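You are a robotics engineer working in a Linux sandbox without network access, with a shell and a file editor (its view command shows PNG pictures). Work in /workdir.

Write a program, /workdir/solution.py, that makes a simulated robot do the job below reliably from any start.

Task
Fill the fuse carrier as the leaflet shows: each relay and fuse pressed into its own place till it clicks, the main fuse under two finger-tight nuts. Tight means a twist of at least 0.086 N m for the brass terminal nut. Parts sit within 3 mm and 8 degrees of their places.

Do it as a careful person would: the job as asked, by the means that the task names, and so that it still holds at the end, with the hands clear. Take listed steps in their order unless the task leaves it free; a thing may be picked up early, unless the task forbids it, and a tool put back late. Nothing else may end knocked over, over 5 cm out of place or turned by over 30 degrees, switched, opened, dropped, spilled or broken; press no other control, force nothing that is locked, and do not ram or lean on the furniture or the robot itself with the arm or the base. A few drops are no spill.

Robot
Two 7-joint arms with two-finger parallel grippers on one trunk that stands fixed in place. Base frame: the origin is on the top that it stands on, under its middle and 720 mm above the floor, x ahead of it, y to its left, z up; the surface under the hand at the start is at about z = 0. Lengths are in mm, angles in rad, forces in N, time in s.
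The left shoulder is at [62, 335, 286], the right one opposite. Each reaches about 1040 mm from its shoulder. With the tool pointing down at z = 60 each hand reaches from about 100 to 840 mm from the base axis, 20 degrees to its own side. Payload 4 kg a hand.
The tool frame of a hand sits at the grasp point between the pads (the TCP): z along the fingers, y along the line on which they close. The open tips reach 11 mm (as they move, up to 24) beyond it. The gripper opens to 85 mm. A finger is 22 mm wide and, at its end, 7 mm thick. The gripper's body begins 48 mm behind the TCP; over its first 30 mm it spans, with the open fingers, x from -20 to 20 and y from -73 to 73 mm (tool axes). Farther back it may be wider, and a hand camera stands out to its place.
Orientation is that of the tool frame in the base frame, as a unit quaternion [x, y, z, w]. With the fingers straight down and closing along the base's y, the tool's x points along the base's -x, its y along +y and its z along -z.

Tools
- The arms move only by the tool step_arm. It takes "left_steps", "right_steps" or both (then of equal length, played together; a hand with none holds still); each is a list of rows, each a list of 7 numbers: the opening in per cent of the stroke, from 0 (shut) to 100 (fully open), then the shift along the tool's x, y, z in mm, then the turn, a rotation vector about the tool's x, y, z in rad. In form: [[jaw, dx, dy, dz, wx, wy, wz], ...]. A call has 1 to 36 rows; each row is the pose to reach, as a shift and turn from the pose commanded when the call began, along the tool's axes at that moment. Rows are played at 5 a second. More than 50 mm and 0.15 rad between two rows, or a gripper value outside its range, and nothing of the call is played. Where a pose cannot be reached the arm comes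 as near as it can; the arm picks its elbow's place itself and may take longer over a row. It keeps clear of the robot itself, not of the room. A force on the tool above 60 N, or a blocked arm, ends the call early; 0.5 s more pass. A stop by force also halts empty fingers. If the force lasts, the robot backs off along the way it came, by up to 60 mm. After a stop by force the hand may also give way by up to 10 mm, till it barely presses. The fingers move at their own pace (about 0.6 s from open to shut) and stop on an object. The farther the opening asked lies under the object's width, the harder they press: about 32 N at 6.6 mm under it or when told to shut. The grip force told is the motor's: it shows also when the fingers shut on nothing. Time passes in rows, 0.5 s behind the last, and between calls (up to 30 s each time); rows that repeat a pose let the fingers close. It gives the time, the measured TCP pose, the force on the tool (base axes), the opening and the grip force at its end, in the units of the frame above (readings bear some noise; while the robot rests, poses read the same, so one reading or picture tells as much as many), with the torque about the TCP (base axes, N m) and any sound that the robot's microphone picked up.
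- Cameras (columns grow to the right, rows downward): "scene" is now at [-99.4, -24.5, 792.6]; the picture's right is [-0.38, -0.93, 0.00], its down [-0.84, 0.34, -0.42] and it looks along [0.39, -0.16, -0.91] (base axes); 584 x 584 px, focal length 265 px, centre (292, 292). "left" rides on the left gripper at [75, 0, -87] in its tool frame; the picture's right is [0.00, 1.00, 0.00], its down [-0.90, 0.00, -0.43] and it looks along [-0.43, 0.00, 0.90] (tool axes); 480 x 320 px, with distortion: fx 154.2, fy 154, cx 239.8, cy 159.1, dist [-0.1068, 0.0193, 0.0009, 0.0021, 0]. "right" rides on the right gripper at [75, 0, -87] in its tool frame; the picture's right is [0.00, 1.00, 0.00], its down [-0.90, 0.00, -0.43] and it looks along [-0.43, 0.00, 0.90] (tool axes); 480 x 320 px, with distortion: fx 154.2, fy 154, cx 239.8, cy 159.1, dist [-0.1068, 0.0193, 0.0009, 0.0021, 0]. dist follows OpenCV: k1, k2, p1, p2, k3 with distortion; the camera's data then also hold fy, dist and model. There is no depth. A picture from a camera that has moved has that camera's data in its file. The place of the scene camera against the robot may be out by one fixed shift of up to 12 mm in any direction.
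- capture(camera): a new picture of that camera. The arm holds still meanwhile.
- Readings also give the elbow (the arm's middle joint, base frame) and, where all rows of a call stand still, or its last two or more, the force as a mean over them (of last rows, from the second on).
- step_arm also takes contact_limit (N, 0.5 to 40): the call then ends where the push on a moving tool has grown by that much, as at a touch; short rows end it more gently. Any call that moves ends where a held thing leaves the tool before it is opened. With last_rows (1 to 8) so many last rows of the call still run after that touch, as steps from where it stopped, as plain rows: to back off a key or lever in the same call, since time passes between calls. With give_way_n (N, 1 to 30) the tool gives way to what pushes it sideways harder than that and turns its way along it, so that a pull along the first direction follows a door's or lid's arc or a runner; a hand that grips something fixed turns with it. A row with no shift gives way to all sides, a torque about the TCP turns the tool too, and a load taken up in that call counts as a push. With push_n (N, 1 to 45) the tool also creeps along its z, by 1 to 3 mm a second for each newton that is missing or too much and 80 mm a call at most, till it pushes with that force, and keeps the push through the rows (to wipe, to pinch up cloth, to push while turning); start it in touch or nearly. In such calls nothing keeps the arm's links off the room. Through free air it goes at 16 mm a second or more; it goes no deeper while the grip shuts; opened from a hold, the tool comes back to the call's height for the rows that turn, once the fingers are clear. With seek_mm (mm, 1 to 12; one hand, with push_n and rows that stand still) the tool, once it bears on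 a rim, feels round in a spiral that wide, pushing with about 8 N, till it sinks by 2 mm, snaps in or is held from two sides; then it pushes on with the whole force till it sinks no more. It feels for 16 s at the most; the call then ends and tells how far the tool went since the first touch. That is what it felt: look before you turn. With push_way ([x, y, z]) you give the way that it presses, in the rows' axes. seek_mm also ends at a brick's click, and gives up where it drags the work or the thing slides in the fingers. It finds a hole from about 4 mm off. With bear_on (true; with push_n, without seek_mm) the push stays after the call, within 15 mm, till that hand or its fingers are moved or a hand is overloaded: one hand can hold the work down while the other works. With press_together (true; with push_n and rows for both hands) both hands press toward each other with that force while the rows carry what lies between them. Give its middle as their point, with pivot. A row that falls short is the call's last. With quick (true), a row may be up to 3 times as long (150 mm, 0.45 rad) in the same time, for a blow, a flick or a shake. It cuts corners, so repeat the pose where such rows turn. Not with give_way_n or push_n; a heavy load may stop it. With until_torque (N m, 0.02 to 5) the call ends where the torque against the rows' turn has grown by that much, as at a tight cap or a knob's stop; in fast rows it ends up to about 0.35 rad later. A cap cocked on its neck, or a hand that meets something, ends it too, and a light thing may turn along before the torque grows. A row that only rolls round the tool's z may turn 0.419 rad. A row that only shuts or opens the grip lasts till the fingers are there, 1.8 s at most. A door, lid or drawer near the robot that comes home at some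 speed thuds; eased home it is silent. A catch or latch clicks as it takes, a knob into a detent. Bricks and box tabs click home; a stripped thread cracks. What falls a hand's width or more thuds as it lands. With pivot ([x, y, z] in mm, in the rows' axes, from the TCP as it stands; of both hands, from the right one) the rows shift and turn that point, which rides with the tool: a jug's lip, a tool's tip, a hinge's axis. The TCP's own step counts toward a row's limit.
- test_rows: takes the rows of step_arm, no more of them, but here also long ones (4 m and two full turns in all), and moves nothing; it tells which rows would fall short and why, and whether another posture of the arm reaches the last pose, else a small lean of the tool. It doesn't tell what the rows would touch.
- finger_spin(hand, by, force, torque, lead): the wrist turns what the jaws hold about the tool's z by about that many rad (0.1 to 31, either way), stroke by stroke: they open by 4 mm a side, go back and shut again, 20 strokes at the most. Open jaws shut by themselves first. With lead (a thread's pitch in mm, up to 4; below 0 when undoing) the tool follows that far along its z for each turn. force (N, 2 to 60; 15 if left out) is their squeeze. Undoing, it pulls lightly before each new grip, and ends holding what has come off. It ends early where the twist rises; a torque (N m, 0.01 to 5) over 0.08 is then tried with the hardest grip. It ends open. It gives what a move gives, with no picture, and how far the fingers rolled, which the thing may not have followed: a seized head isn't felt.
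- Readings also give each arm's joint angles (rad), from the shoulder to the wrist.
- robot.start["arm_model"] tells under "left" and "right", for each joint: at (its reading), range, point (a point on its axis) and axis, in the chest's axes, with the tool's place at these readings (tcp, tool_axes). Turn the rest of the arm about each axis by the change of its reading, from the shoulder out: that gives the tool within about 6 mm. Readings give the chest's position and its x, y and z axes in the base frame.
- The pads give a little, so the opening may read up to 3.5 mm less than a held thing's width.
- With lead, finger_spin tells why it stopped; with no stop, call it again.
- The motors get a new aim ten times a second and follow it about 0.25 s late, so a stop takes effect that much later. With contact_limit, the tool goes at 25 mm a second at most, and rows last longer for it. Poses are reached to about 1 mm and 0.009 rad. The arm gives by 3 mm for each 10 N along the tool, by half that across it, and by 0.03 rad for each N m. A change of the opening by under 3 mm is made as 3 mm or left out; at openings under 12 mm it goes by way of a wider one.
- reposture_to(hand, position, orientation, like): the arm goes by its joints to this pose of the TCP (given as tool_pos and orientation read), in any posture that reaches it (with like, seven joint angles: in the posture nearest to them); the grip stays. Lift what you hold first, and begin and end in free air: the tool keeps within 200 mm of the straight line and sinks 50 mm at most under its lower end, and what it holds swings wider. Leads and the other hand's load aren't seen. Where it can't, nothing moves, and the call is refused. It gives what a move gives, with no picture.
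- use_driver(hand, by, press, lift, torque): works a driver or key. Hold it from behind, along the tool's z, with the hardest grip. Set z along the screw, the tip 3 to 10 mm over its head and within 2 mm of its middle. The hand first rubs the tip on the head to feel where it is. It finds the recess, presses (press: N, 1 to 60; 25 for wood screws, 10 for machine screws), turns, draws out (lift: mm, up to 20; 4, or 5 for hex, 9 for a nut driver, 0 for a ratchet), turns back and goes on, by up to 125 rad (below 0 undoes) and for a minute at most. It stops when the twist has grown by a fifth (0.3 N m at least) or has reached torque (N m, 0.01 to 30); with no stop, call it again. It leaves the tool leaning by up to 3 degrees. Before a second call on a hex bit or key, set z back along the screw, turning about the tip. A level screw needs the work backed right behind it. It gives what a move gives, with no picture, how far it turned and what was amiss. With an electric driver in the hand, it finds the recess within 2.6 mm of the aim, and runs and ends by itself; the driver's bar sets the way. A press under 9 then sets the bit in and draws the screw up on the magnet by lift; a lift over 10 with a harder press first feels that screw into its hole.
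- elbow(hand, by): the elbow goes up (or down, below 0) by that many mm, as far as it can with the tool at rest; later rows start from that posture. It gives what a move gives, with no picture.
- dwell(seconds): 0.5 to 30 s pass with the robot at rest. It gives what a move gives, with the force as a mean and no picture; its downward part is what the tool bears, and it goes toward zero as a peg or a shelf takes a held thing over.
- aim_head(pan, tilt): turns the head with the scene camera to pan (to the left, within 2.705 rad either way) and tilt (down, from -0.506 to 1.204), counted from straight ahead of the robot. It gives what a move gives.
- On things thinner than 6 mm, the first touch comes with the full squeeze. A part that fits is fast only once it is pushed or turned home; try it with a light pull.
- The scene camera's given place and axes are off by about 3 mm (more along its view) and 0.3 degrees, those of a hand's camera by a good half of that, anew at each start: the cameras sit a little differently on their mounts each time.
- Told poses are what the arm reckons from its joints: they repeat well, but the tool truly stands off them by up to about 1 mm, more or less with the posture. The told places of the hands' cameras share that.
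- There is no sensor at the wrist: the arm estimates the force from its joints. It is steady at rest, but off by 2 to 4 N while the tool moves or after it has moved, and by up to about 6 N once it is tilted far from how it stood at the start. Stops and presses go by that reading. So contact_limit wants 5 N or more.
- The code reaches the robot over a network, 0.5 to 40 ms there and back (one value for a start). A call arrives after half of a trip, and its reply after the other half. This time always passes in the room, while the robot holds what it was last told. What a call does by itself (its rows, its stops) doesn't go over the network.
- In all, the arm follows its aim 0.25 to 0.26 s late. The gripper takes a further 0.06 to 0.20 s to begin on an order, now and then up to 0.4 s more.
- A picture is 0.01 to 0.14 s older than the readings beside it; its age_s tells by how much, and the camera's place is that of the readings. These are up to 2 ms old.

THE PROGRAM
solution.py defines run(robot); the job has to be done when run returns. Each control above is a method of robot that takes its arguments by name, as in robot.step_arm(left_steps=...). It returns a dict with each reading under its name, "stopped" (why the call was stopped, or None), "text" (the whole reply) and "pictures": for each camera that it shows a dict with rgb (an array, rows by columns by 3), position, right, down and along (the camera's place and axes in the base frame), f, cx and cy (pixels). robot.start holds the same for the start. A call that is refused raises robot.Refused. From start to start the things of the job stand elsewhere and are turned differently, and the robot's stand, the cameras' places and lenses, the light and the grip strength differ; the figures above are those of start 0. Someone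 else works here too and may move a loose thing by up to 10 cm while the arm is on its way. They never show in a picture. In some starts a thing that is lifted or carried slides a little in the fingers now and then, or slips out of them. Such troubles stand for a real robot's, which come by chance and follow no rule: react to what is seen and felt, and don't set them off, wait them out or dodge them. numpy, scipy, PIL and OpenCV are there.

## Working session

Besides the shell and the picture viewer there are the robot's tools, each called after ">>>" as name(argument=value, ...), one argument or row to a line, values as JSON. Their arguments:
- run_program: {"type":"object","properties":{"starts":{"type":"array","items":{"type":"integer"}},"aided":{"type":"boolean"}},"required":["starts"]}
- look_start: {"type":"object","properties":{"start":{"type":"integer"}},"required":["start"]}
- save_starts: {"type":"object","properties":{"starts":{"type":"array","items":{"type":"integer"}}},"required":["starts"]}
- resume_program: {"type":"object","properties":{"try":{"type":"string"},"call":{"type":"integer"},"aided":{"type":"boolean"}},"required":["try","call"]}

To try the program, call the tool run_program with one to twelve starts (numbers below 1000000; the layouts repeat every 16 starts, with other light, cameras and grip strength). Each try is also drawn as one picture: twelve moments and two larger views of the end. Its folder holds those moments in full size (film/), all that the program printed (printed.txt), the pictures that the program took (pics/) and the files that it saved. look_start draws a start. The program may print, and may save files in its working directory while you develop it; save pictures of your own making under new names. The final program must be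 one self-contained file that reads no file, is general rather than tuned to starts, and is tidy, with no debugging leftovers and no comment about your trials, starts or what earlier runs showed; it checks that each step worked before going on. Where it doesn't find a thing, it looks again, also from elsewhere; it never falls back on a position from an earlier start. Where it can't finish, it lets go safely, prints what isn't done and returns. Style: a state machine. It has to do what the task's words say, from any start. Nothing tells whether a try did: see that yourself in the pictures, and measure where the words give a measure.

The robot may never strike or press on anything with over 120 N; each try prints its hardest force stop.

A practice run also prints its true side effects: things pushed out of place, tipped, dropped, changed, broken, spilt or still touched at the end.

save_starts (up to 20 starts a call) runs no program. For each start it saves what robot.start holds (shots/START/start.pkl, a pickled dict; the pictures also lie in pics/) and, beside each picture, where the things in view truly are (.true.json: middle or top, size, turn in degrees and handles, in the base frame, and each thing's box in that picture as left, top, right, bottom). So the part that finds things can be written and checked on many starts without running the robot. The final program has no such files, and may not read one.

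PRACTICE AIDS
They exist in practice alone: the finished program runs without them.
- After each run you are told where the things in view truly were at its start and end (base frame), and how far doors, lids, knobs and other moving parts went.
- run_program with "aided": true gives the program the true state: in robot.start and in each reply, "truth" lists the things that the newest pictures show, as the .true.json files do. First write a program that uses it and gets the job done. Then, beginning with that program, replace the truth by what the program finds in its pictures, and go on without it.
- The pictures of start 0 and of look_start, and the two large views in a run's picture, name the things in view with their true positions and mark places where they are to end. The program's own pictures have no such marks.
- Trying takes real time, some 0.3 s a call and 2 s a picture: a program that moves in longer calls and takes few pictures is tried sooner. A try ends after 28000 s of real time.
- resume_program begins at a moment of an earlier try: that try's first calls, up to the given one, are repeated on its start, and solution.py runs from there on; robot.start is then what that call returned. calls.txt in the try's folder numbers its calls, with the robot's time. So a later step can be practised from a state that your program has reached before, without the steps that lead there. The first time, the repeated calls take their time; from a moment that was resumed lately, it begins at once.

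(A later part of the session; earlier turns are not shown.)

>>> run_program(
  starts=[300,301,302,303,304,305,306,307,308,312,314,315],
)

```text
start 300: the program ran to its end; ended at 1842 s after 955 calls; force stops 0; side effects: none; picture: runs/030_start300/film.png
truly, at the start (base frame, mm): main fuse middle [22.0, -545.0, 7.0], turned -96.0 degrees; brass terminal nut middle [410.0, -212.0, 6.0], turned -103.0 degrees; brass terminal nut middle [405.0, -119.0, 6.0], turned 113.0 degrees; black relay middle [88.0, -35.0, 14.0], turned 59.0 degrees; grey relay middle [327.0, -20.0, 14.0], turned 10.0 degrees; black relay middle [105.0, -126.0, 14.0], turned 9.0 degrees; blue relay middle [17.0, -84.0, 14.0], turned 2.0 degrees; pink cartridge fuse middle [260.0, 168.0, 6.0], turned 153.0 degrees; green cartridge fuse middle [230.0, 40.0, 6.0], turned -49.0 degrees; yellow cartridge fuse middle [92.0, -257.0, 6.0], turned -158.0 degrees; green blade fuse middle [346.0, -361.0, 5.0], turned 72.0 degrees; yellow blade fuse middle [384.0, -288.0, 5.0], turned 79.0 degrees; red blade fuse middle [37.0, -240.0, 5.0], turned 5.0 degrees; orange blade fuse middle [11.0, -442.0, 5.0], turned -55.0 degrees; yellow blade fuse middle [353.0, -495.0, 5.0], turned -40.0 degrees; blue blade fuse middle [248.0, -644.0, 5.0], turned -165.0 degrees
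truly, at the end (base frame, mm): main fuse middle [223.0, -331.0, 50.0], turned -91.0 degrees; brass terminal nut middle [248.0, -331.0, 55.0], turned -122.0 degrees; brass terminal nut middle [198.0, -331.0, 55.0], turned 80.0 degrees; black relay middle [263.0, -238.0, 50.0], turned -90.0 degrees; grey relay middle [263.0, -193.0, 50.0], turned -90.0 degrees; black relay middle [263.0, -148.0, 50.0], turned -90.0 degrees; blue relay middle [263.0, -283.0, 50.0], turned -90.0 degrees; pink cartridge fuse middle [268.0, -105.0, 41.0], turned -90.0 degrees; green cartridge fuse middle [223.0, -105.0, 41.0], turned -90.0 degrees; yellow cartridge fuse middle [178.0, -105.0, 41.0], turned -90.0 degrees; green blade fuse middle [188.0, -281.0, 46.0], turned -90.0 degrees; yellow blade fuse middle [188.0, -166.0, 46.0], turned -90.0 degrees; red blade fuse middle [189.0, -189.0, 46.0], turned -90.0 degrees; orange blade fuse middle [188.0, -212.0, 47.0], turned -90.0 degrees; yellow blade fuse middle [189.0, -235.0, 46.0], turned -90.0 degrees; blue blade fuse middle [188.0, -258.0, 46.0], turned -90.0 degrees
red blade fuse for (-35, 35): the fingers shut at 22 mm, not at 35
red blade fuse for (-35, 35): the fingers shut at 0 mm, not at 39
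The carrier is filled.

start 301: the program ran to its end; ended at 1561 s after 830 calls; force stops 0; side effects: none; picture: runs/030_start301/film.png
truly, at the start (base frame, mm): main fuse middle [470.0, -236.0, 7.0], turned -59.0 degrees; brass terminal nut middle [313.0, 317.0, 6.0], turned -145.0 degrees; brass terminal nut middle [431.0, 126.0, 6.0], turned 3.0 degrees; black relay middle [138.0, 152.0, 14.0], turned -43.0 degrees; grey relay middle [268.0, 446.0, 14.0], turned -157.0 degrees; black relay middle [370.0, 165.0, 14.0], turned 48.0 degrees; blue relay middle [192.0, 413.0, 14.0], turned 178.0 degrees; pink cartridge fuse middle [445.0, 374.0, 6.0], turned 81.0 degrees; green cartridge fuse middle [350.0, 388.0, 6.0], turned -23.0 degrees; yellow cartridge fuse middle [250.0, 245.0, 6.0], turned 4.0 degrees; green blade fuse middle [105.0, -225.0, 5.0], turned -111.0 degrees; yellow blade fuse middle [143.0, -8.0, 5.0], turned 154.0 degrees; red blade fuse middle [139.0, -165.0, 5.0], turned 85.0 degrees; orange blade fuse middle [387.0, -75.0, 5.0], turned 111.0 degrees; yellow blade fuse middle [391.0, -180.0, 5.0], turned -167.0 degrees; blue blade fuse middle [370.0, -329.0, 5.0], turned 139.0 degrees
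truly, at the end (base frame, mm): main fuse middle [273.0, -81.0, 50.0], turned -90.0 degrees; brass terminal nut middle [247.0, -81.0, 55.0], turned -166.0 degrees; brass terminal nut middle [298.0, -81.0, 55.0], turned -20.0 degrees; black relay middle [313.0, 102.0, 50.0], turned -90.0 degrees; grey relay middle [314.0, 57.0, 51.0], turned -90.0 degrees; black relay middle [313.0, 12.0, 50.0], turned -90.0 degrees; blue relay middle [313.0, -32.0, 50.0], turned -90.0 degrees; pink cartridge fuse middle [318.0, 145.0, 41.0], turned -90.0 degrees; green cartridge fuse middle [273.0, 145.0, 41.0], turned -90.0 degrees; yellow cartridge fuse middle [228.0, 145.0, 41.0], turned -90.0 degrees; green blade fuse middle [239.0, -31.0, 46.0], turned -90.0 degrees; yellow blade fuse middle [239.0, 15.0, 46.0], turned -90.0 degrees; red blade fuse middle [239.0, 61.0, 46.0], turned -90.0 degrees; orange blade fuse middle [238.0, 38.0, 46.0], turned -90.0 degrees; yellow blade fuse middle [239.0, 84.0, 46.0], turned -90.0 degrees; blue blade fuse middle [237.0, -8.0, 46.0], turned -90.0 degrees
The carrier is filled.

start 302: the program ran to its end; ended at 1672 s after 896 calls; force stops 0; side effects: none; picture: runs/030_start302/film.png
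truly, at the start (base frame, mm): main fuse middle [410.0, -308.0, 7.0], turned -94.0 degrees; brass terminal nut middle [175.0, -197.0, 6.0], turned -3.0 degrees; brass terminal nut middle [374.0, 344.0, 6.0], turned -53.0 degrees; black relay middle [448.0, 38.0, 14.0], turned 136.0 degrees; grey relay middle [156.0, 155.0, 14.0], turned 134.0 degrees; black relay middle [411.0, -46.0, 14.0], turned -77.0 degrees; blue relay middle [320.0, 157.0, 14.0], turned 104.0 degrees; pink cartridge fuse middle [150.0, -114.0, 6.0], turned 61.0 degrees; green cartridge fuse middle [478.0, 203.0, 6.0], turned -21.0 degrees; yellow cartridge fuse middle [148.0, 289.0, 6.0], turned 39.0 degrees; green blade fuse middle [419.0, -229.0, 5.0], turned 23.0 degrees; yellow blade fuse middle [97.0, -84.0, 5.0], turned 52.0 degrees; red blade fuse middle [115.0, -235.0, 5.0], turned 124.0 degrees; orange blade fuse middle [377.0, -161.0, 5.0], turned 5.0 degrees; yellow blade fuse middle [356.0, -469.0, 5.0], turned 79.0 degrees; blue blade fuse middle [453.0, -137.0, 5.0], turned 2.0 degrees
truly, at the end (base frame, mm): main fuse middle [273.0, -180.0, 50.0], turned -90.0 degrees; brass terminal nut middle [247.0, -181.0, 55.0], turned 160.0 degrees; brass terminal nut middle [298.0, -181.0, 55.0], turned -1.0 degrees; black relay middle [313.0, -88.0, 50.0], turned -90.0 degrees; grey relay middle [313.0, -43.0, 50.0], turned -90.0 degrees; black relay middle [313.0, 2.0, 50.0], turned -90.0 degrees; blue relay middle [313.0, -133.0, 50.0], turned -90.0 degrees; pink cartridge fuse middle [318.0, 45.0, 41.0], turned -90.0 degrees; green cartridge fuse middle [273.0, 45.0, 41.0], turned -90.0 degrees; yellow cartridge fuse middle [228.0, 45.0, 41.0], turned -90.0 degrees; green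 blade fuse middle [239.0, 7.0, 46.0], turned -90.0 degrees; yellow blade fuse middle [239.0, -16.0, 47.0], turned -90.0 degrees; red blade fuse middle [239.0, -39.0, 46.0], turned -90.0 degrees; orange blade fuse middle [239.0, -62.0, 46.0], turned -90.0 degrees; yellow blade fuse middle [239.0, -85.0, 46.0], turned -90.0 degrees; blue blade fuse middle [239.0, -108.0, 46.0], turned -90.0 degrees
The carrier is filled.

start 303: the program ran to its end; ended at 1882 s after 987 calls; force stops 0; side effects: none; picture: runs/030_start303/film.png
truly, at the start (base frame, mm): main fuse middle [508.0, -366.0, 7.0], turned -159.0 degrees; brass terminal nut middle [228.0, 240.0, 6.0], turned -83.0 degrees; brass terminal nut middle [213.0, 206.0, 6.0], turned 87.0 degrees; black relay middle [230.0, 139.0, 14.0], turned -27.0 degrees; grey relay middle [312.0, 148.0, 14.0], turned -135.0 degrees; black relay middle [470.0, 259.0, 14.0], turned 24.0 degrees; blue relay middle [368.0, 337.0, 14.0], turned -155.0 degrees; pink cartridge fuse middle [374.0, 41.0, 6.0], turned -33.0 degrees; green cartridge fuse middle [169.0, 27.0, 6.0], turned 17.0 degrees; yellow cartridge fuse middle [179.0, 385.0, 6.0], turned 67.0 degrees; yellow blade fuse middle [215.0, -248.0, 5.0], turned -173.0 degrees; red blade fuse middle [411.0, -322.0, 5.0], turned 143.0 degrees; orange blade fuse middle [313.0, -231.0, 11.0], turned -106.0 degrees; yellow blade fuse middle [269.0, -240.0, 6.0], turned -92.0 degrees; blue blade fuse middle [133.0, -156.0, 5.0], turned -13.0 degrees; green blade fuse middle [406.0, -172.0, 5.0], turned 58.0 degrees
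truly, at the end (base frame, mm): main fuse middle [273.0, -182.0, 50.0], turned -90.0 degrees; brass terminal nut middle [298.0, -181.0, 55.0], turned -15.0 degrees; brass terminal nut middle [247.0, -181.0, 55.0], turned 10.0 degrees; black relay middle [313.0, 2.0, 50.0], turned -90.0 degrees; grey relay middle [313.0, -43.0, 50.0], turned -90.0 degrees; black relay middle [313.0, -88.0, 50.0], turned -90.0 degrees; blue relay middle [313.0, -133.0, 50.0], turned -90.0 degrees; pink cartridge fuse middle [318.0, 45.0, 41.0], turned -90.0 degrees; green cartridge fuse middle [273.0, 45.0, 42.0], turned -90.0 degrees; yellow cartridge fuse middle [228.0, 45.0, 41.0], turned -90.0 degrees; green blade fuse middle [239.0, 7.0, 46.0], turned -90.0 degrees; yellow blade fuse middle [239.0, -16.0, 46.0], turned 90.0 degrees; red blade fuse middle [239.0, -39.0, 47.0], turned -90.0 degrees; orange blade fuse middle [239.0, -62.0, 47.0], turned -90.0 degrees; yellow blade fuse middle [238.0, -85.0, 46.0], turned -90.0 degrees; blue blade fuse middle [238.0, -108.0, 46.0], turned -90.0 degrees
orange blade fuse for (-35, 12): the fingers shut at 0 mm, not at 18
orange blade fuse for (-35, 12): the fingers shut at 0 mm, not at 25
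orange blade fuse for (-35, 12): the fingers shut at 0 mm, not at 27
The carrier is filled.

start 304: the program ran to its end; ended at 1620 s after 863 calls; force stops 0; side effects: none; picture: runs/030_start304/film.png
truly, at the start (base frame, mm): main fuse middle [441.0, -341.0, 7.0], turned 94.0 degrees; brass terminal nut middle [426.0, -29.0, 6.0], turned 173.0 degrees; brass terminal nut middle [441.0, 125.0, 6.0], turned -128.0 degrees; black relay middle [366.0, 37.0, 14.0], turned 63.0 degrees; grey relay middle [218.0, 204.0, 14.0], turned -123.0 degrees; black relay middle [166.0, 69.0, 14.0], turned -154.0 degrees; blue relay middle [362.0, 165.0, 14.0], turned 109.0 degrees; pink cartridge fuse middle [269.0, 61.0, 6.0], turned -125.0 degrees; green cartridge fuse middle [280.0, 138.0, 6.0], turned 177.0 degrees; yellow cartridge fuse middle [96.0, -30.0, 6.0], turned -159.0 degrees; yellow blade fuse middle [372.0, -82.0, 5.0], turned -89.0 degrees; red blade fuse middle [108.0, -83.0, 5.0], turned 40.0 degrees; orange blade fuse middle [353.0, -427.0, 5.0], turned 11.0 degrees; yellow blade fuse middle [131.0, -618.0, 5.0], turned -96.0 degrees; blue blade fuse middle [160.0, -177.0, 5.0], turned -143.0 degrees; green blade fuse middle [426.0, -269.0, 5.0], turned -16.0 degrees
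truly, at the end (base frame, mm): main fuse middle [273.0, -281.0, 50.0], turned 90.0 degrees; brass terminal nut middle [247.0, -281.0, 55.0], turned -145.0 degrees; brass terminal nut middle [298.0, -281.0, 55.0], turned 37.0 degrees; black relay middle [313.0, -98.0, 50.0], turned -90.0 degrees; grey relay middle [313.0, -143.0, 50.0], turned -90.0 degrees; black relay middle [313.0, -188.0, 50.0], turned -90.0 degrees; blue relay middle [313.0, -233.0, 50.0], turned -90.0 degrees; pink cartridge fuse middle [318.0, -55.0, 42.0], turned -90.0 degrees; green cartridge fuse middle [273.0, -55.0, 41.0], turned -90.0 degrees; yellow cartridge fuse middle [228.0, -55.0, 41.0], turned -90.0 degrees; green blade fuse middle [238.0, -231.0, 46.0], turned -90.0 degrees; yellow blade fuse middle [238.0, -116.0, 46.0], turned 90.0 degrees; red blade fuse middle [238.0, -139.0, 46.0], turned -90.0 degrees; orange blade fuse middle [238.0, -162.0, 46.0], turned -90.0 degrees; yellow blade fuse middle [238.0, -185.0, 46.0], turned -90.0 degrees; blue blade fuse middle [239.0, -208.0, 46.0], turned -90.0 degrees
The carrier is filled.

start 305: the program ran to its end; ended at 1738 s after 925 calls; force stops 0; side effects: none; picture: runs/030_start305/film.png
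truly, at the start (base frame, mm): main fuse middle [389.0, -37.0, 7.0], turned 142.0 degrees; brass terminal nut middle [364.0, 96.0, 6.0], turned -164.0 degrees; black relay middle [357.0, 205.0, 14.0], turned 163.0 degrees; grey relay middle [269.0, 307.0, 14.0], turned 4.0 degrees; black relay middle [213.0, 465.0, 14.0], turned -53.0 degrees; blue relay middle [401.0, 312.0, 14.0], turned 78.0 degrees; pink cartridge fuse middle [86.0, 126.0, 6.0], turned 132.0 degrees; green cartridge fuse middle [227.0, 367.0, 6.0], turned -143.0 degrees; yellow cartridge fuse middle [314.0, 363.0, 6.0], turned -177.0 degrees; green blade fuse middle [35.0, -230.0, 5.0], turned 130.0 degrees; yellow blade fuse middle [390.0, 35.0, 5.0], turned 128.0 degrees; red blade fuse middle [139.0, 84.0, 8.0], turned 169.0 degrees; orange blade fuse middle [116.0, -11.0, 5.0], turned -10.0 degrees; yellow blade fuse middle [61.0, -67.0, 5.0], turned -25.0 degrees; blue blade fuse middle [351.0, -226.0, 5.0], turned 31.0 degrees; green blade fuse middle [172.0, -79.0, 11.0], turned -74.0 degrees
truly, at the end (base frame, mm): main fuse middle [223.0, -30.0, 50.0], turned 90.0 degrees; brass terminal nut middle [198.0, -31.0, 55.0], turned -82.0 degrees; brass terminal nut middle [249.0, -31.0, 55.0], turned 99.0 degrees; black relay middle [263.0, 152.0, 50.0], turned -90.0 degrees; grey relay middle [263.0, 107.0, 50.0], turned -90.0 degrees; black relay middle [263.0, 62.0, 50.0], turned -90.0 degrees; blue relay middle [263.0, 17.0, 50.0], turned -90.0 degrees; pink cartridge fuse middle [268.0, 195.0, 41.0], turned -90.0 degrees; green cartridge fuse middle [223.0, 195.0, 41.0], turned -90.0 degrees; yellow cartridge fuse middle [178.0, 195.0, 41.0], turned -90.0 degrees; green blade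 fuse middle [188.0, 157.0, 46.0], turned -90.0 degrees; yellow blade fuse middle [189.0, 134.0, 47.0], turned -90.0 degrees; red blade fuse middle [189.0, 111.0, 46.0], turned -90.0 degrees; orange blade fuse middle [188.0, 88.0, 46.0], turned -90.0 degrees; yellow blade fuse middle [188.0, 65.0, 47.0], turned -90.0 degrees; blue blade fuse middle [188.0, 42.0, 46.0], turned -90.0 degrees
yellow cartridge fuse for (-45, 119): the yellow cartridge fuse has left the fingers
The carrier is filled.

start 306: the program ran to its end; ended at 1608 s after 863 calls; force stops 0; side effects: none; picture: runs/030_start306/film.png
truly, at the start (base frame, mm): main fuse middle [373.0, -285.0, 7.0], turned -52.0 degrees; brass terminal nut middle [180.0, 35.0, 6.0], turned 63.0 degrees; brass terminal nut middle [389.0, 37.0, 6.0], turned -2.0 degrees; black relay middle [221.0, 221.0, 14.0], turned -37.0 degrees; grey relay middle [88.0, 45.0, 14.0], turned 70.0 degrees; black relay middle [233.0, 126.0, 14.0], turned -159.0 degrees; blue relay middle [448.0, -58.0, 14.0], turned -66.0 degrees; pink cartridge fuse middle [38.0, 106.0, 6.0], turned -90.0 degrees; green cartridge fuse middle [146.0, 2.0, 6.0], turned -177.0 degrees; yellow cartridge fuse middle [532.0, 117.0, 6.0], turned -43.0 degrees; green blade fuse middle [171.0, -90.0, 5.0], turned -129.0 degrees; yellow blade fuse middle [453.0, -172.0, 5.0], turned -6.0 degrees; red blade fuse middle [21.0, -181.0, 5.0], turned -66.0 degrees; orange blade fuse middle [372.0, -138.0, 5.0], turned 117.0 degrees; yellow blade fuse middle [135.0, -206.0, 5.0], turned -129.0 degrees; blue blade fuse middle [266.0, -474.0, 5.0], turned -90.0 degrees
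truly, at the end (base frame, mm): main fuse middle [272.0, -180.0, 50.0], turned -90.0 degrees; brass terminal nut middle [247.0, -181.0, 55.0], turned -38.0 degrees; brass terminal nut middle [298.0, -181.0, 55.0], turned -138.0 degrees; black relay middle [313.0, -88.0, 50.0], turned -90.0 degrees; grey relay middle [313.0, -43.0, 50.0], turned -90.0 degrees; black relay middle [313.0, 2.0, 50.0], turned -90.0 degrees; blue relay middle [313.0, -133.0, 50.0], turned -90.0 degrees; pink cartridge fuse middle [318.0, 45.0, 41.0], turned -90.0 degrees; green cartridge fuse middle [273.0, 45.0, 41.0], turned -90.0 degrees; yellow cartridge fuse middle [228.0, 45.0, 41.0], turned -90.0 degrees; green blade fuse middle [238.0, 7.0, 46.0], turned -90.0 degrees; yellow blade fuse middle [239.0, -16.0, 46.0], turned -90.0 degrees; red blade fuse middle [238.0, -39.0, 46.0], turned -90.0 degrees; orange blade fuse middle [238.0, -62.0, 46.0], turned -90.0 degrees; yellow blade fuse middle [239.0, -85.0, 46.0], turned -90.0 degrees; blue blade fuse middle [238.0, -108.0, 46.0], turned -90.0 degrees
orange blade fuse for (-35, 12): the fingers shut at 23 mm, not at 41
The carrier is filled.

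start 307: the program ran to its end; ended at 1660 s after 857 calls; force stops 0; side effects: none; picture: runs/030_start307/film.png
truly, at the start (base frame, mm): main fuse middle [412.0, 28.0, 7.0], turned -144.0 degrees; brass terminal nut middle [275.0, 323.0, 6.0], turned 141.0 degrees; brass terminal nut middle [199.0, 420.0, 6.0], turned -133.0 degrees; black relay middle [403.0, 227.0, 14.0], turned -138.0 degrees; grey relay middle [465.0, 374.0, 14.0], turned -140.0 degrees; black relay middle [353.0, 428.0, 14.0], turned 123.0 degrees; blue relay middle [466.0, 445.0, 14.0], turned -50.0 degrees; pink cartridge fuse middle [181.0, 317.0, 6.0], turned 69.0 degrees; green cartridge fuse middle [152.0, 377.0, 6.0], turned 36.0 degrees; yellow cartridge fuse middle [170.0, 212.0, 6.0], turned -35.0 degrees; green blade fuse middle [128.0, -30.0, 5.0], turned 168.0 degrees; yellow blade fuse middle [223.0, -278.0, 5.0], turned 104.0 degrees; red blade fuse middle [154.0, 67.0, 5.0], turned -115.0 degrees; orange blade fuse middle [393.0, -44.0, 5.0], turned 76.0 degrees; yellow blade fuse middle [91.0, -169.0, 5.0], turned 164.0 degrees; blue blade fuse middle [396.0, -107.0, 5.0], turned 167.0 degrees
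truly, at the end (base frame, mm): main fuse middle [273.0, 18.0, 50.0], turned 89.0 degrees; brass terminal nut middle [299.0, 19.0, 55.0], turned 35.0 degrees; brass terminal nut middle [248.0, 19.0, 55.0], turned 33.0 degrees; black relay middle [313.0, 202.0, 50.0], turned -90.0 degrees; grey relay middle [313.0, 157.0, 50.0], turned -90.0 degrees; black relay middle [313.0, 112.0, 50.0], turned -90.0 degrees; blue relay middle [313.0, 67.0, 51.0], turned -90.0 degrees; pink cartridge fuse middle [318.0, 245.0, 41.0], turned -91.0 degrees; green cartridge fuse middle [273.0, 245.0, 41.0], turned -90.0 degrees; yellow cartridge fuse middle [228.0, 245.0, 41.0], turned 90.0 degrees; green blade fuse middle [239.0, 207.0, 46.0], turned -90.0 degrees; yellow blade fuse middle [239.0, 115.0, 46.0], turned -90.0 degrees; red blade fuse middle [238.0, 161.0, 46.0], turned -90.0 degrees; orange blade fuse middle [239.0, 138.0, 46.0], turned -90.0 degrees; yellow blade fuse middle [239.0, 184.0, 46.0], turned -90.0 degrees; blue blade fuse middle [239.0, 92.0, 46.0], turned -90.0 degrees
The carrier is filled.

start 308: the program ran to its end; ended at 1776 s after 898 calls; force stops 0; side effects: none; picture: runs/030_start308/film.png
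truly, at the start (base frame, mm): main fuse middle [36.0, -626.0, 7.0], turned -54.0 degrees; brass terminal nut middle [389.0, 41.0, 6.0], turned 98.0 degrees; brass terminal nut middle [392.0, -184.0, 6.0], turned -5.0 degrees; black relay middle [77.0, 49.0, 14.0], turned -142.0 degrees; grey relay middle [304.0, -53.0, 14.0], turned -145.0 degrees; black relay middle [316.0, 66.0, 14.0], turned -89.0 degrees; blue relay middle [204.0, -15.0, 14.0], turned -13.0 degrees; pink cartridge fuse middle [100.0, -157.0, 6.0], turned 176.0 degrees; green cartridge fuse middle [48.0, -248.0, 6.0], turned -56.0 degrees; yellow cartridge fuse middle [386.0, -136.0, 6.0], turned -158.0 degrees; green blade fuse middle [146.0, -651.0, 5.0], turned 92.0 degrees; yellow blade fuse middle [130.0, -422.0, 5.0], turned -151.0 degrees; red blade fuse middle [414.0, -498.0, 5.0], turned -48.0 degrees; orange blade fuse middle [339.0, -686.0, 5.0], turned 111.0 degrees; yellow blade fuse middle [367.0, -430.0, 5.0], turned 24.0 degrees; blue blade fuse middle [156.0, -254.0, 5.0], turned 124.0 degrees
truly, at the end (base frame, mm): main fuse middle [273.0, -381.0, 50.0], turned -90.0 degrees; brass terminal nut middle [298.0, -381.0, 55.0], turned 65.0 degrees; brass terminal nut middle [247.0, -381.0, 55.0], turned 5.0 degrees; black relay middle [313.0, -198.0, 50.0], turned -90.0 degrees; grey relay middle [313.0, -243.0, 50.0], turned -90.0 degrees; black relay middle [313.0, -288.0, 50.0], turned -90.0 degrees; blue relay middle [313.0, -333.0, 50.0], turned -90.0 degrees; pink cartridge fuse middle [318.0, -155.0, 42.0], turned -90.0 degrees; green cartridge fuse middle [273.0, -155.0, 41.0], turned -90.0 degrees; yellow cartridge fuse middle [228.0, -155.0, 41.0], turned -90.0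 degrees; green blade fuse middle [238.0, -193.0, 46.0], turned -90.0 degrees; yellow blade fuse middle [238.0, -216.0, 46.0], turned -90.0 degrees; red blade fuse middle [238.0, -239.0, 46.0], turned -90.0 degrees; orange blade fuse middle [239.0, -262.0, 46.0], turned -90.0 degrees; yellow blade fuse middle [238.0, -285.0, 46.0], turned -90.0 degrees; blue blade fuse middle [238.0, -308.0, 46.0], turned -90.0 degrees
The carrier is filled.

start 312: the program ran to its end; ended at 1644 s after 846 calls; force stops 0; side effects: none; picture: runs/030_start312/film.png
truly, at the start (base frame, mm): main fuse middle [96.0, -75.0, 7.0], turned 161.0 degrees; brass terminal nut middle [272.0, 345.0, 6.0], turned -41.0 degrees; brass terminal nut middle [369.0, 306.0, 6.0], turned 115.0 degrees; black relay middle [73.0, 118.0, 14.0], turned 115.0 degrees; grey relay middle [432.0, 137.0, 14.0], turned 52.0 degrees; black relay middle [446.0, 334.0, 14.0], turned 129.0 degrees; blue relay middle [319.0, 352.0, 14.0], turned 107.0 degrees; pink cartridge fuse middle [424.0, 61.0, 6.0], turned -70.0 degrees; green cartridge fuse middle [161.0, 155.0, 6.0], turned -24.0 degrees; yellow cartridge fuse middle [134.0, 93.0, 6.0], turned -102.0 degrees; green blade fuse middle [430.0, -25.0, 5.0], turned -80.0 degrees; yellow blade fuse middle [154.0, -275.0, 5.0], turned 47.0 degrees; red blade fuse middle [272.0, -394.0, 5.0], turned -118.0 degrees; orange blade fuse middle [450.0, -217.0, 5.0], turned -164.0 degrees; yellow blade fuse middle [278.0, -188.0, 23.0], turned 90.0 degrees; blue blade fuse middle [365.0, -7.0, 5.0], turned -96.0 degrees
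truly, at the end (base frame, mm): main fuse middle [273.0, -82.0, 50.0], turned 90.0 degrees; brass terminal nut middle [248.0, -81.0, 55.0], turned 104.0 degrees; brass terminal nut middle [299.0, -81.0, 55.0], turned -108.0 degrees; black relay middle [313.0, 12.0, 50.0], turned -90.0 degrees; grey relay middle [313.0, 57.0, 50.0], turned -90.0 degrees; black relay middle [313.0, 102.0, 50.0], turned -90.0 degrees; blue relay middle [313.0, -33.0, 50.0], turned -90.0 degrees; pink cartridge fuse middle [318.0, 145.0, 41.0], turned -90.0 degrees; green cartridge fuse middle [273.0, 145.0, 41.0], turned -90.0 degrees; yellow cartridge fuse middle [228.0, 145.0, 41.0], turned -90.0 degrees; green blade fuse middle [239.0, 107.0, 46.0], turned -90.0 degrees; yellow blade fuse middle [239.0, 15.0, 46.0], turned -90.0 degrees; red blade fuse middle [239.0, 61.0, 46.0], turned -90.0 degrees; orange blade fuse middle [238.0, 38.0, 47.0], turned -90.0 degrees; yellow blade fuse middle [238.0, 84.0, 47.0], turned 90.0 degrees; blue blade fuse middle [238.0, -8.0, 46.0], turned -90.0 degrees
The carrier is filled.

start 314: the program ran to its end; ended at 1666 s after 858 calls; force stops 0; side effects: none; picture: runs/030_start314/film.png
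truly, at the start (base frame, mm): main fuse middle [6.0, -96.0, 7.0], turned 147.0 degrees; brass terminal nut middle [153.0, 266.0, 6.0], turned 54.0 degrees; brass terminal nut middle [331.0, 464.0, 6.0], turned 36.0 degrees; black relay middle [198.0, 409.0, 14.0], turned -98.0 degrees; grey relay middle [94.0, 195.0, 14.0], turned 115.0 degrees; black relay middle [345.0, 345.0, 14.0], turned 93.0 degrees; blue relay middle [257.0, 345.0, 14.0], turned 58.0 degrees; pink cartridge fuse middle [299.0, 587.0, 6.0], turned 56.0 degrees; green cartridge fuse middle [456.0, 214.0, 6.0], turned 93.0 degrees; yellow cartridge fuse middle [374.0, 393.0, 6.0], turned -4.0 degrees; green blade fuse middle [93.0, 112.0, 5.0], turned -16.0 degrees; yellow blade fuse middle [446.0, 130.0, 5.0], turned -5.0 degrees; red blade fuse middle [373.0, -137.0, 5.0], turned -92.0 degrees; orange blade fuse middle [376.0, -77.0, 5.0], turned -42.0 degrees; yellow blade fuse middle [405.0, -197.0, 5.0], turned -148.0 degrees; blue blade fuse middle [80.0, -227.0, 5.0], turned -72.0 degrees
truly, at the end (base frame, mm): main fuse middle [273.0, 18.0, 50.0], turned 90.0 degrees; brass terminal nut middle [248.0, 19.0, 55.0], turned 141.0 degrees; brass terminal nut middle [299.0, 19.0, 55.0], turned -165.0 degrees; black relay middle [313.0, 112.0, 50.0], turned -90.0 degrees; grey relay middle [313.0, 157.0, 50.0], turned -90.0 degrees; black relay middle [313.0, 202.0, 50.0], turned -90.0 degrees; blue relay middle [313.0, 67.0, 51.0], turned -90.0 degrees; pink cartridge fuse middle [318.0, 245.0, 41.0], turned -90.0 degrees; green cartridge fuse middle [273.0, 245.0, 41.0], turned -90.0 degrees; yellow cartridge fuse middle [228.0, 245.0, 41.0], turned -90.0 degrees; green blade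 fuse middle [238.0, 207.0, 46.0], turned -90.0 degrees; yellow blade fuse middle [238.0, 115.0, 46.0], turned -90.0 degrees; red blade fuse middle [238.0, 161.0, 46.0], turned -90.0 degrees; orange blade fuse middle [238.0, 138.0, 46.0], turned -90.0 degrees; yellow blade fuse middle [238.0, 184.0, 46.0], turned -90.0 degrees; blue blade fuse middle [239.0, 92.0, 46.0], turned -90.0 degrees
The carrier is filled.

start 315: the program ran to its end; ended at 1693 s after 888 calls; force stops 0; side effects: none; picture: runs/030_start315/film.png
truly, at the start (base frame, mm): main fuse middle [294.0, -391.0, 7.0], turned -166.0 degrees; brass terminal nut middle [332.0, -108.0, 6.0], turned -121.0 degrees; brass terminal nut middle [308.0, 151.0, 6.0], turned 148.0 degrees; black relay middle [320.0, 29.0, 14.0], turned -93.0 degrees; grey relay middle [37.0, 184.0, 14.0], turned 178.0 degrees; black relay middle [1.0, 258.0, 14.0], turned -141.0 degrees; blue relay middle [258.0, 151.0, 14.0], turned 18.0 degrees; pink cartridge fuse middle [376.0, -12.0, 6.0], turned 98.0 degrees; green cartridge fuse middle [202.0, 175.0, 6.0], turned 47.0 degrees; yellow cartridge fuse middle [336.0, 281.0, 6.0], turned -123.0 degrees; green blade fuse middle [448.0, -234.0, 5.0], turned 50.0 degrees; yellow blade fuse middle [272.0, -273.0, 5.0], turned -131.0 degrees; red blade fuse middle [54.0, 78.0, 5.0], turned 112.0 degrees; yellow blade fuse middle [278.0, -198.0, 5.0], turned 43.0 degrees; blue blade fuse middle [188.0, -199.0, 5.0], turned 175.0 degrees; green blade fuse middle [-7.0, -174.0, 5.0], turned -160.0 degrees
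truly, at the end (base frame, mm): main fuse middle [172.0, -131.0, 50.0], turned 90.0 degrees; brass terminal nut middle [198.0, -131.0, 55.0], turned 175.0 degrees; brass terminal nut middle [147.0, -131.0, 55.0], turned 128.0 degrees; black relay middle [213.0, 52.0, 50.0], turned -90.0 degrees; grey relay middle [213.0, 7.0, 50.0], turned -90.0 degrees; black relay middle [213.0, -38.0, 50.0], turned -90.0 degrees; blue relay middle [213.0, -83.0, 50.0], turned -90.0 degrees; pink cartridge fuse middle [218.0, 95.0, 41.0], turned -90.0 degrees; green cartridge fuse middle [173.0, 95.0, 41.0], turned -90.0 degrees; yellow cartridge fuse middle [128.0, 95.0, 41.0], turned -90.0 degrees; green blade fuse middle [139.0, 57.0, 46.0], turned -90.0 degrees; yellow blade fuse middle [139.0, 34.0, 46.0], turned -90.0 degrees; red blade fuse middle [139.0, 11.0, 46.0], turned -90.0 degrees; orange blade fuse middle [139.0, -12.0, 46.0], turned -90.0 degrees; yellow blade fuse middle [138.0, -35.0, 46.0], turned -90.0 degrees; blue blade fuse middle [138.0, -58.0, 46.0], turned -90.0 degrees
red blade fuse for (-35, 35): the red blade fuse has left the fingers
yellow blade fuse for (-35, -11): the yellow blade fuse has left the fingers
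The carrier is filled.
```

```bash
cd /workdir && ls runs/030_start300 runs/030_start300/film | head -30; ls runs/030_start300/pics | tail -3; python3 - <<'E'
import glob,cv2,numpy as np
ims=[]
for d in sorted(glob.glob('/workdir/runs/030_start*')):
    f=sorted(glob.glob(d+'/pics/*.png'),key=lambda p:int(p.split('/')[-1].split('_')[0]))[-1]
    im=cv2.imread(f); im=cv2.resize(im[20:300,80:400],None,fx=1.25,fy=1.25,interpolation=cv2.INTER_CUBIC); cv2.putText(im,d[-3:],(4,16),0,.6,(0,0,255),2); ims.append(im)
cv2.imwrite('/workdir/tmp/a.png',np.vstack([np.hstack(ims[i:i+4]) for i in (0,4,8)]))
E
```

```text
runs/030_start300:
calls.txt
film
film.png
pics
printed.txt
solution.py

runs/030_start300/film:
00_0s.png
01_63s.png
02_119s.png
03_195s.png
04_309s.png
05_428s.png
06_659s.png
07_861s.png
08_1063s.png
09_1310s.png
10_1529s.png
11_1842s.png
995_right.png
996_left.json
996_left.png
```

View /workdir/tmp/a.png

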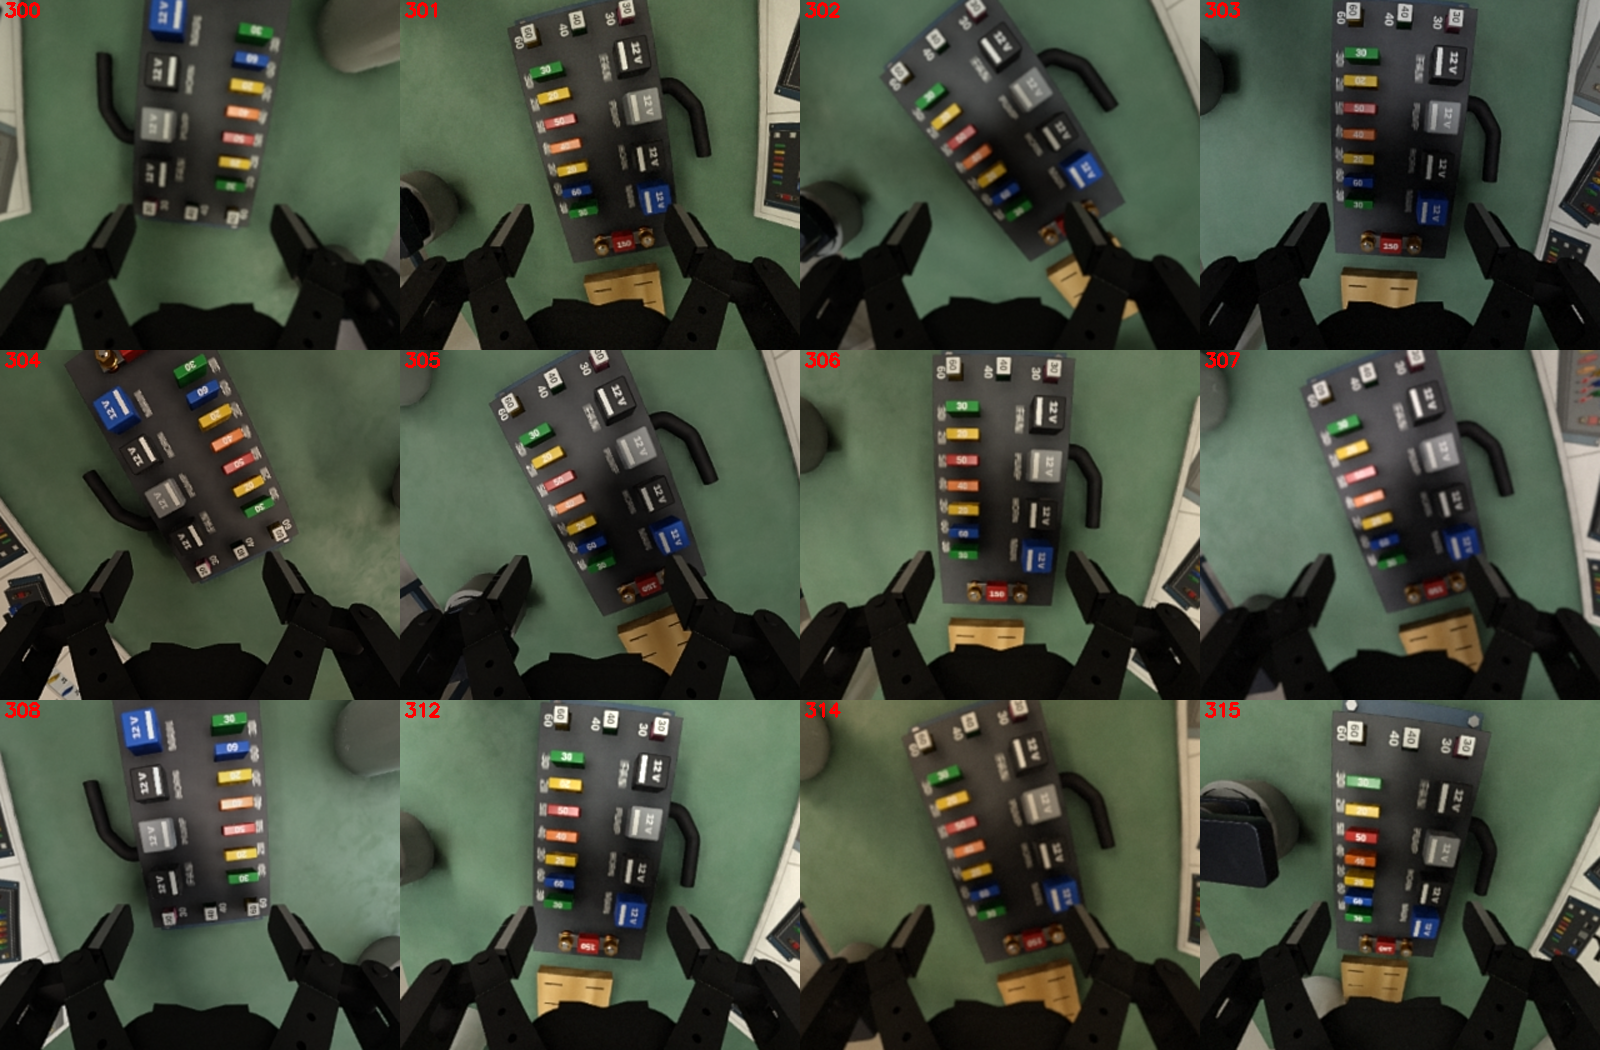

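```bash
cd /workdir && md5sum solution.py tmp/solution_030.py && wc -l solution.py && python3 -c "import ast;ast.parse(open('solution.py').read());print('ok')" && grep -nE "open\(|pickle|truth|\.json|np\.load|imread|imwrite" solution.py | head; sed -n 1,50p solution.py; tail -60 solution.py
```

```text
b7dc7331a3b45f8f22dc84cbdcda03ed  solution.py
b7dc7331a3b45f8f22dc84cbdcda03ed  tmp/solution_030.py
2706 solution.py
ok
"""Fills the fuse carrier as its leaflet shows.

Lengths are in mm, angles in rad, forces in N; poses are 4 x 4 matrices in the base frame.
"""
import copy
import functools
import itertools
import math
import re

import cv2
import numpy as np
from scipy import ndimage
from scipy.optimize import least_squares
from scipy.spatial.transform import Rotation

HANDS = ("left", "right")
X, Y, Z = np.eye(3)
DOWN = np.diag([-1.0, 1.0, -1.0])


class Trouble(Exception):
    """A step didn't work out; the message says how that showed."""


class Refusal(Trouble):
    """The robot turned a call down and nothing moved."""


# ---------------------------------------------------------------- poses

def unit(v):
    v = np.asarray(v, float)
    return v / np.linalg.norm(v)


def turn(vector):
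    return cv2.Rodrigues(np.array(vector, float))[0]


def turn_of(rotation):
    return Rotation.from_matrix(rotation).as_rotvec()


def turn_onto(a, b):
    """The least rotation that takes direction a to direction b."""
    axis = np.cross(a, b)
    if np.linalg.norm(axis) < 1e-9:
        axis = np.cross(a, np.eye(3)[np.abs(a).argmin()])
    return turn(unit(axis) * math.acos(np.clip(np.dot(unit(a), unit(b)), -1, 1)))
        if self.attempt:
            self.planner.shun(*self.attempt)
            self.attempt = None
        in_socket = False
        for arm in self.arms:
            if arm.load and (arm.gap < 5 or self.rig.clicked):
                in_socket = apart(arm.tool @ arm.grip, self.room.place(self.step))[0] < 30
                arm.load = None
                self.search.miss(arm.tool[:3, 3], 0 if self.rig.clicked else 1)
            if arm.retreat and not arm.load and arm.opening < 5:
                arm.move(opening=arm.gap + 8)
            arm.withdraw()
        if self.rig.clicked and self.step is not None:
            return self.done
        if self.troubles > MOST_TROUBLES:
            return self.give_up
        if self.step is None:
            return self.check_all if self.search else self.survey
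        if in_socket and self.thing.kind not in (MAIN, NUT):
            return self.press_on_top
        return self.carry if self.holder else self.find if self.thread_left is None else self.tighten

    def give_up(self):
        """Lays down what is held, on a free spot or else on whatever lies under it, and leaves the step undone."""
        arm = self.holder
        move = arm and self.troubles < MOST_TROUBLES + 3 and self.planner.parking(arm, self.grasp)
        if move:
            self.lay_down(move)
        elif arm:
            arm.load, arm.retreat = None, [arm.aim]
            arm.move(moved(arm.aim, -Z * arm.aim[2, 3]), pace=10, contact_limit=6)
            arm.let_go(arm.gap + 12)
        return self.finish if self.step is None else self.next_step

    def check_all(self):
        """Looks the carrier over. Steps that were left undone, or whose sockets show empty, get another round."""
        station = self.planner.lookout(apply(self.room.carrier, Y * 25), 200)
        if station:
            self.go_and_look(station)
            empty = openings_in(station.arm.look(), self.room.carrier, 0)[0][:, :2]
            for step, (kind, _, *place) in enumerate(LEAFLET):
                if kind in (RELAY, BLADE) and np.count_nonzero(np.abs(empty - place).max(axis=1) < 9) > 1:
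                    self.room.fitted.pop(step, None)
        self.rounds += 1
        self.to_do = [step for step in range(len(LEAFLET)) if step not in self.room.fitted and self.rounds < 2]
        return self.next_step if self.to_do else self.finish

    def finish(self):
        """Takes the hands clear of the work."""
        for arm in self.arms:
            arm.make_way(self.room.furniture(), 150)
        return self.report

    def report(self):
        missing = [self.title(step) for step in range(len(LEAFLET)) if step not in self.room.fitted]
        print("Not done: " + "; ".join(missing) if missing else "The carrier is filled.")


def run(robot):
    Job(robot).run()
```

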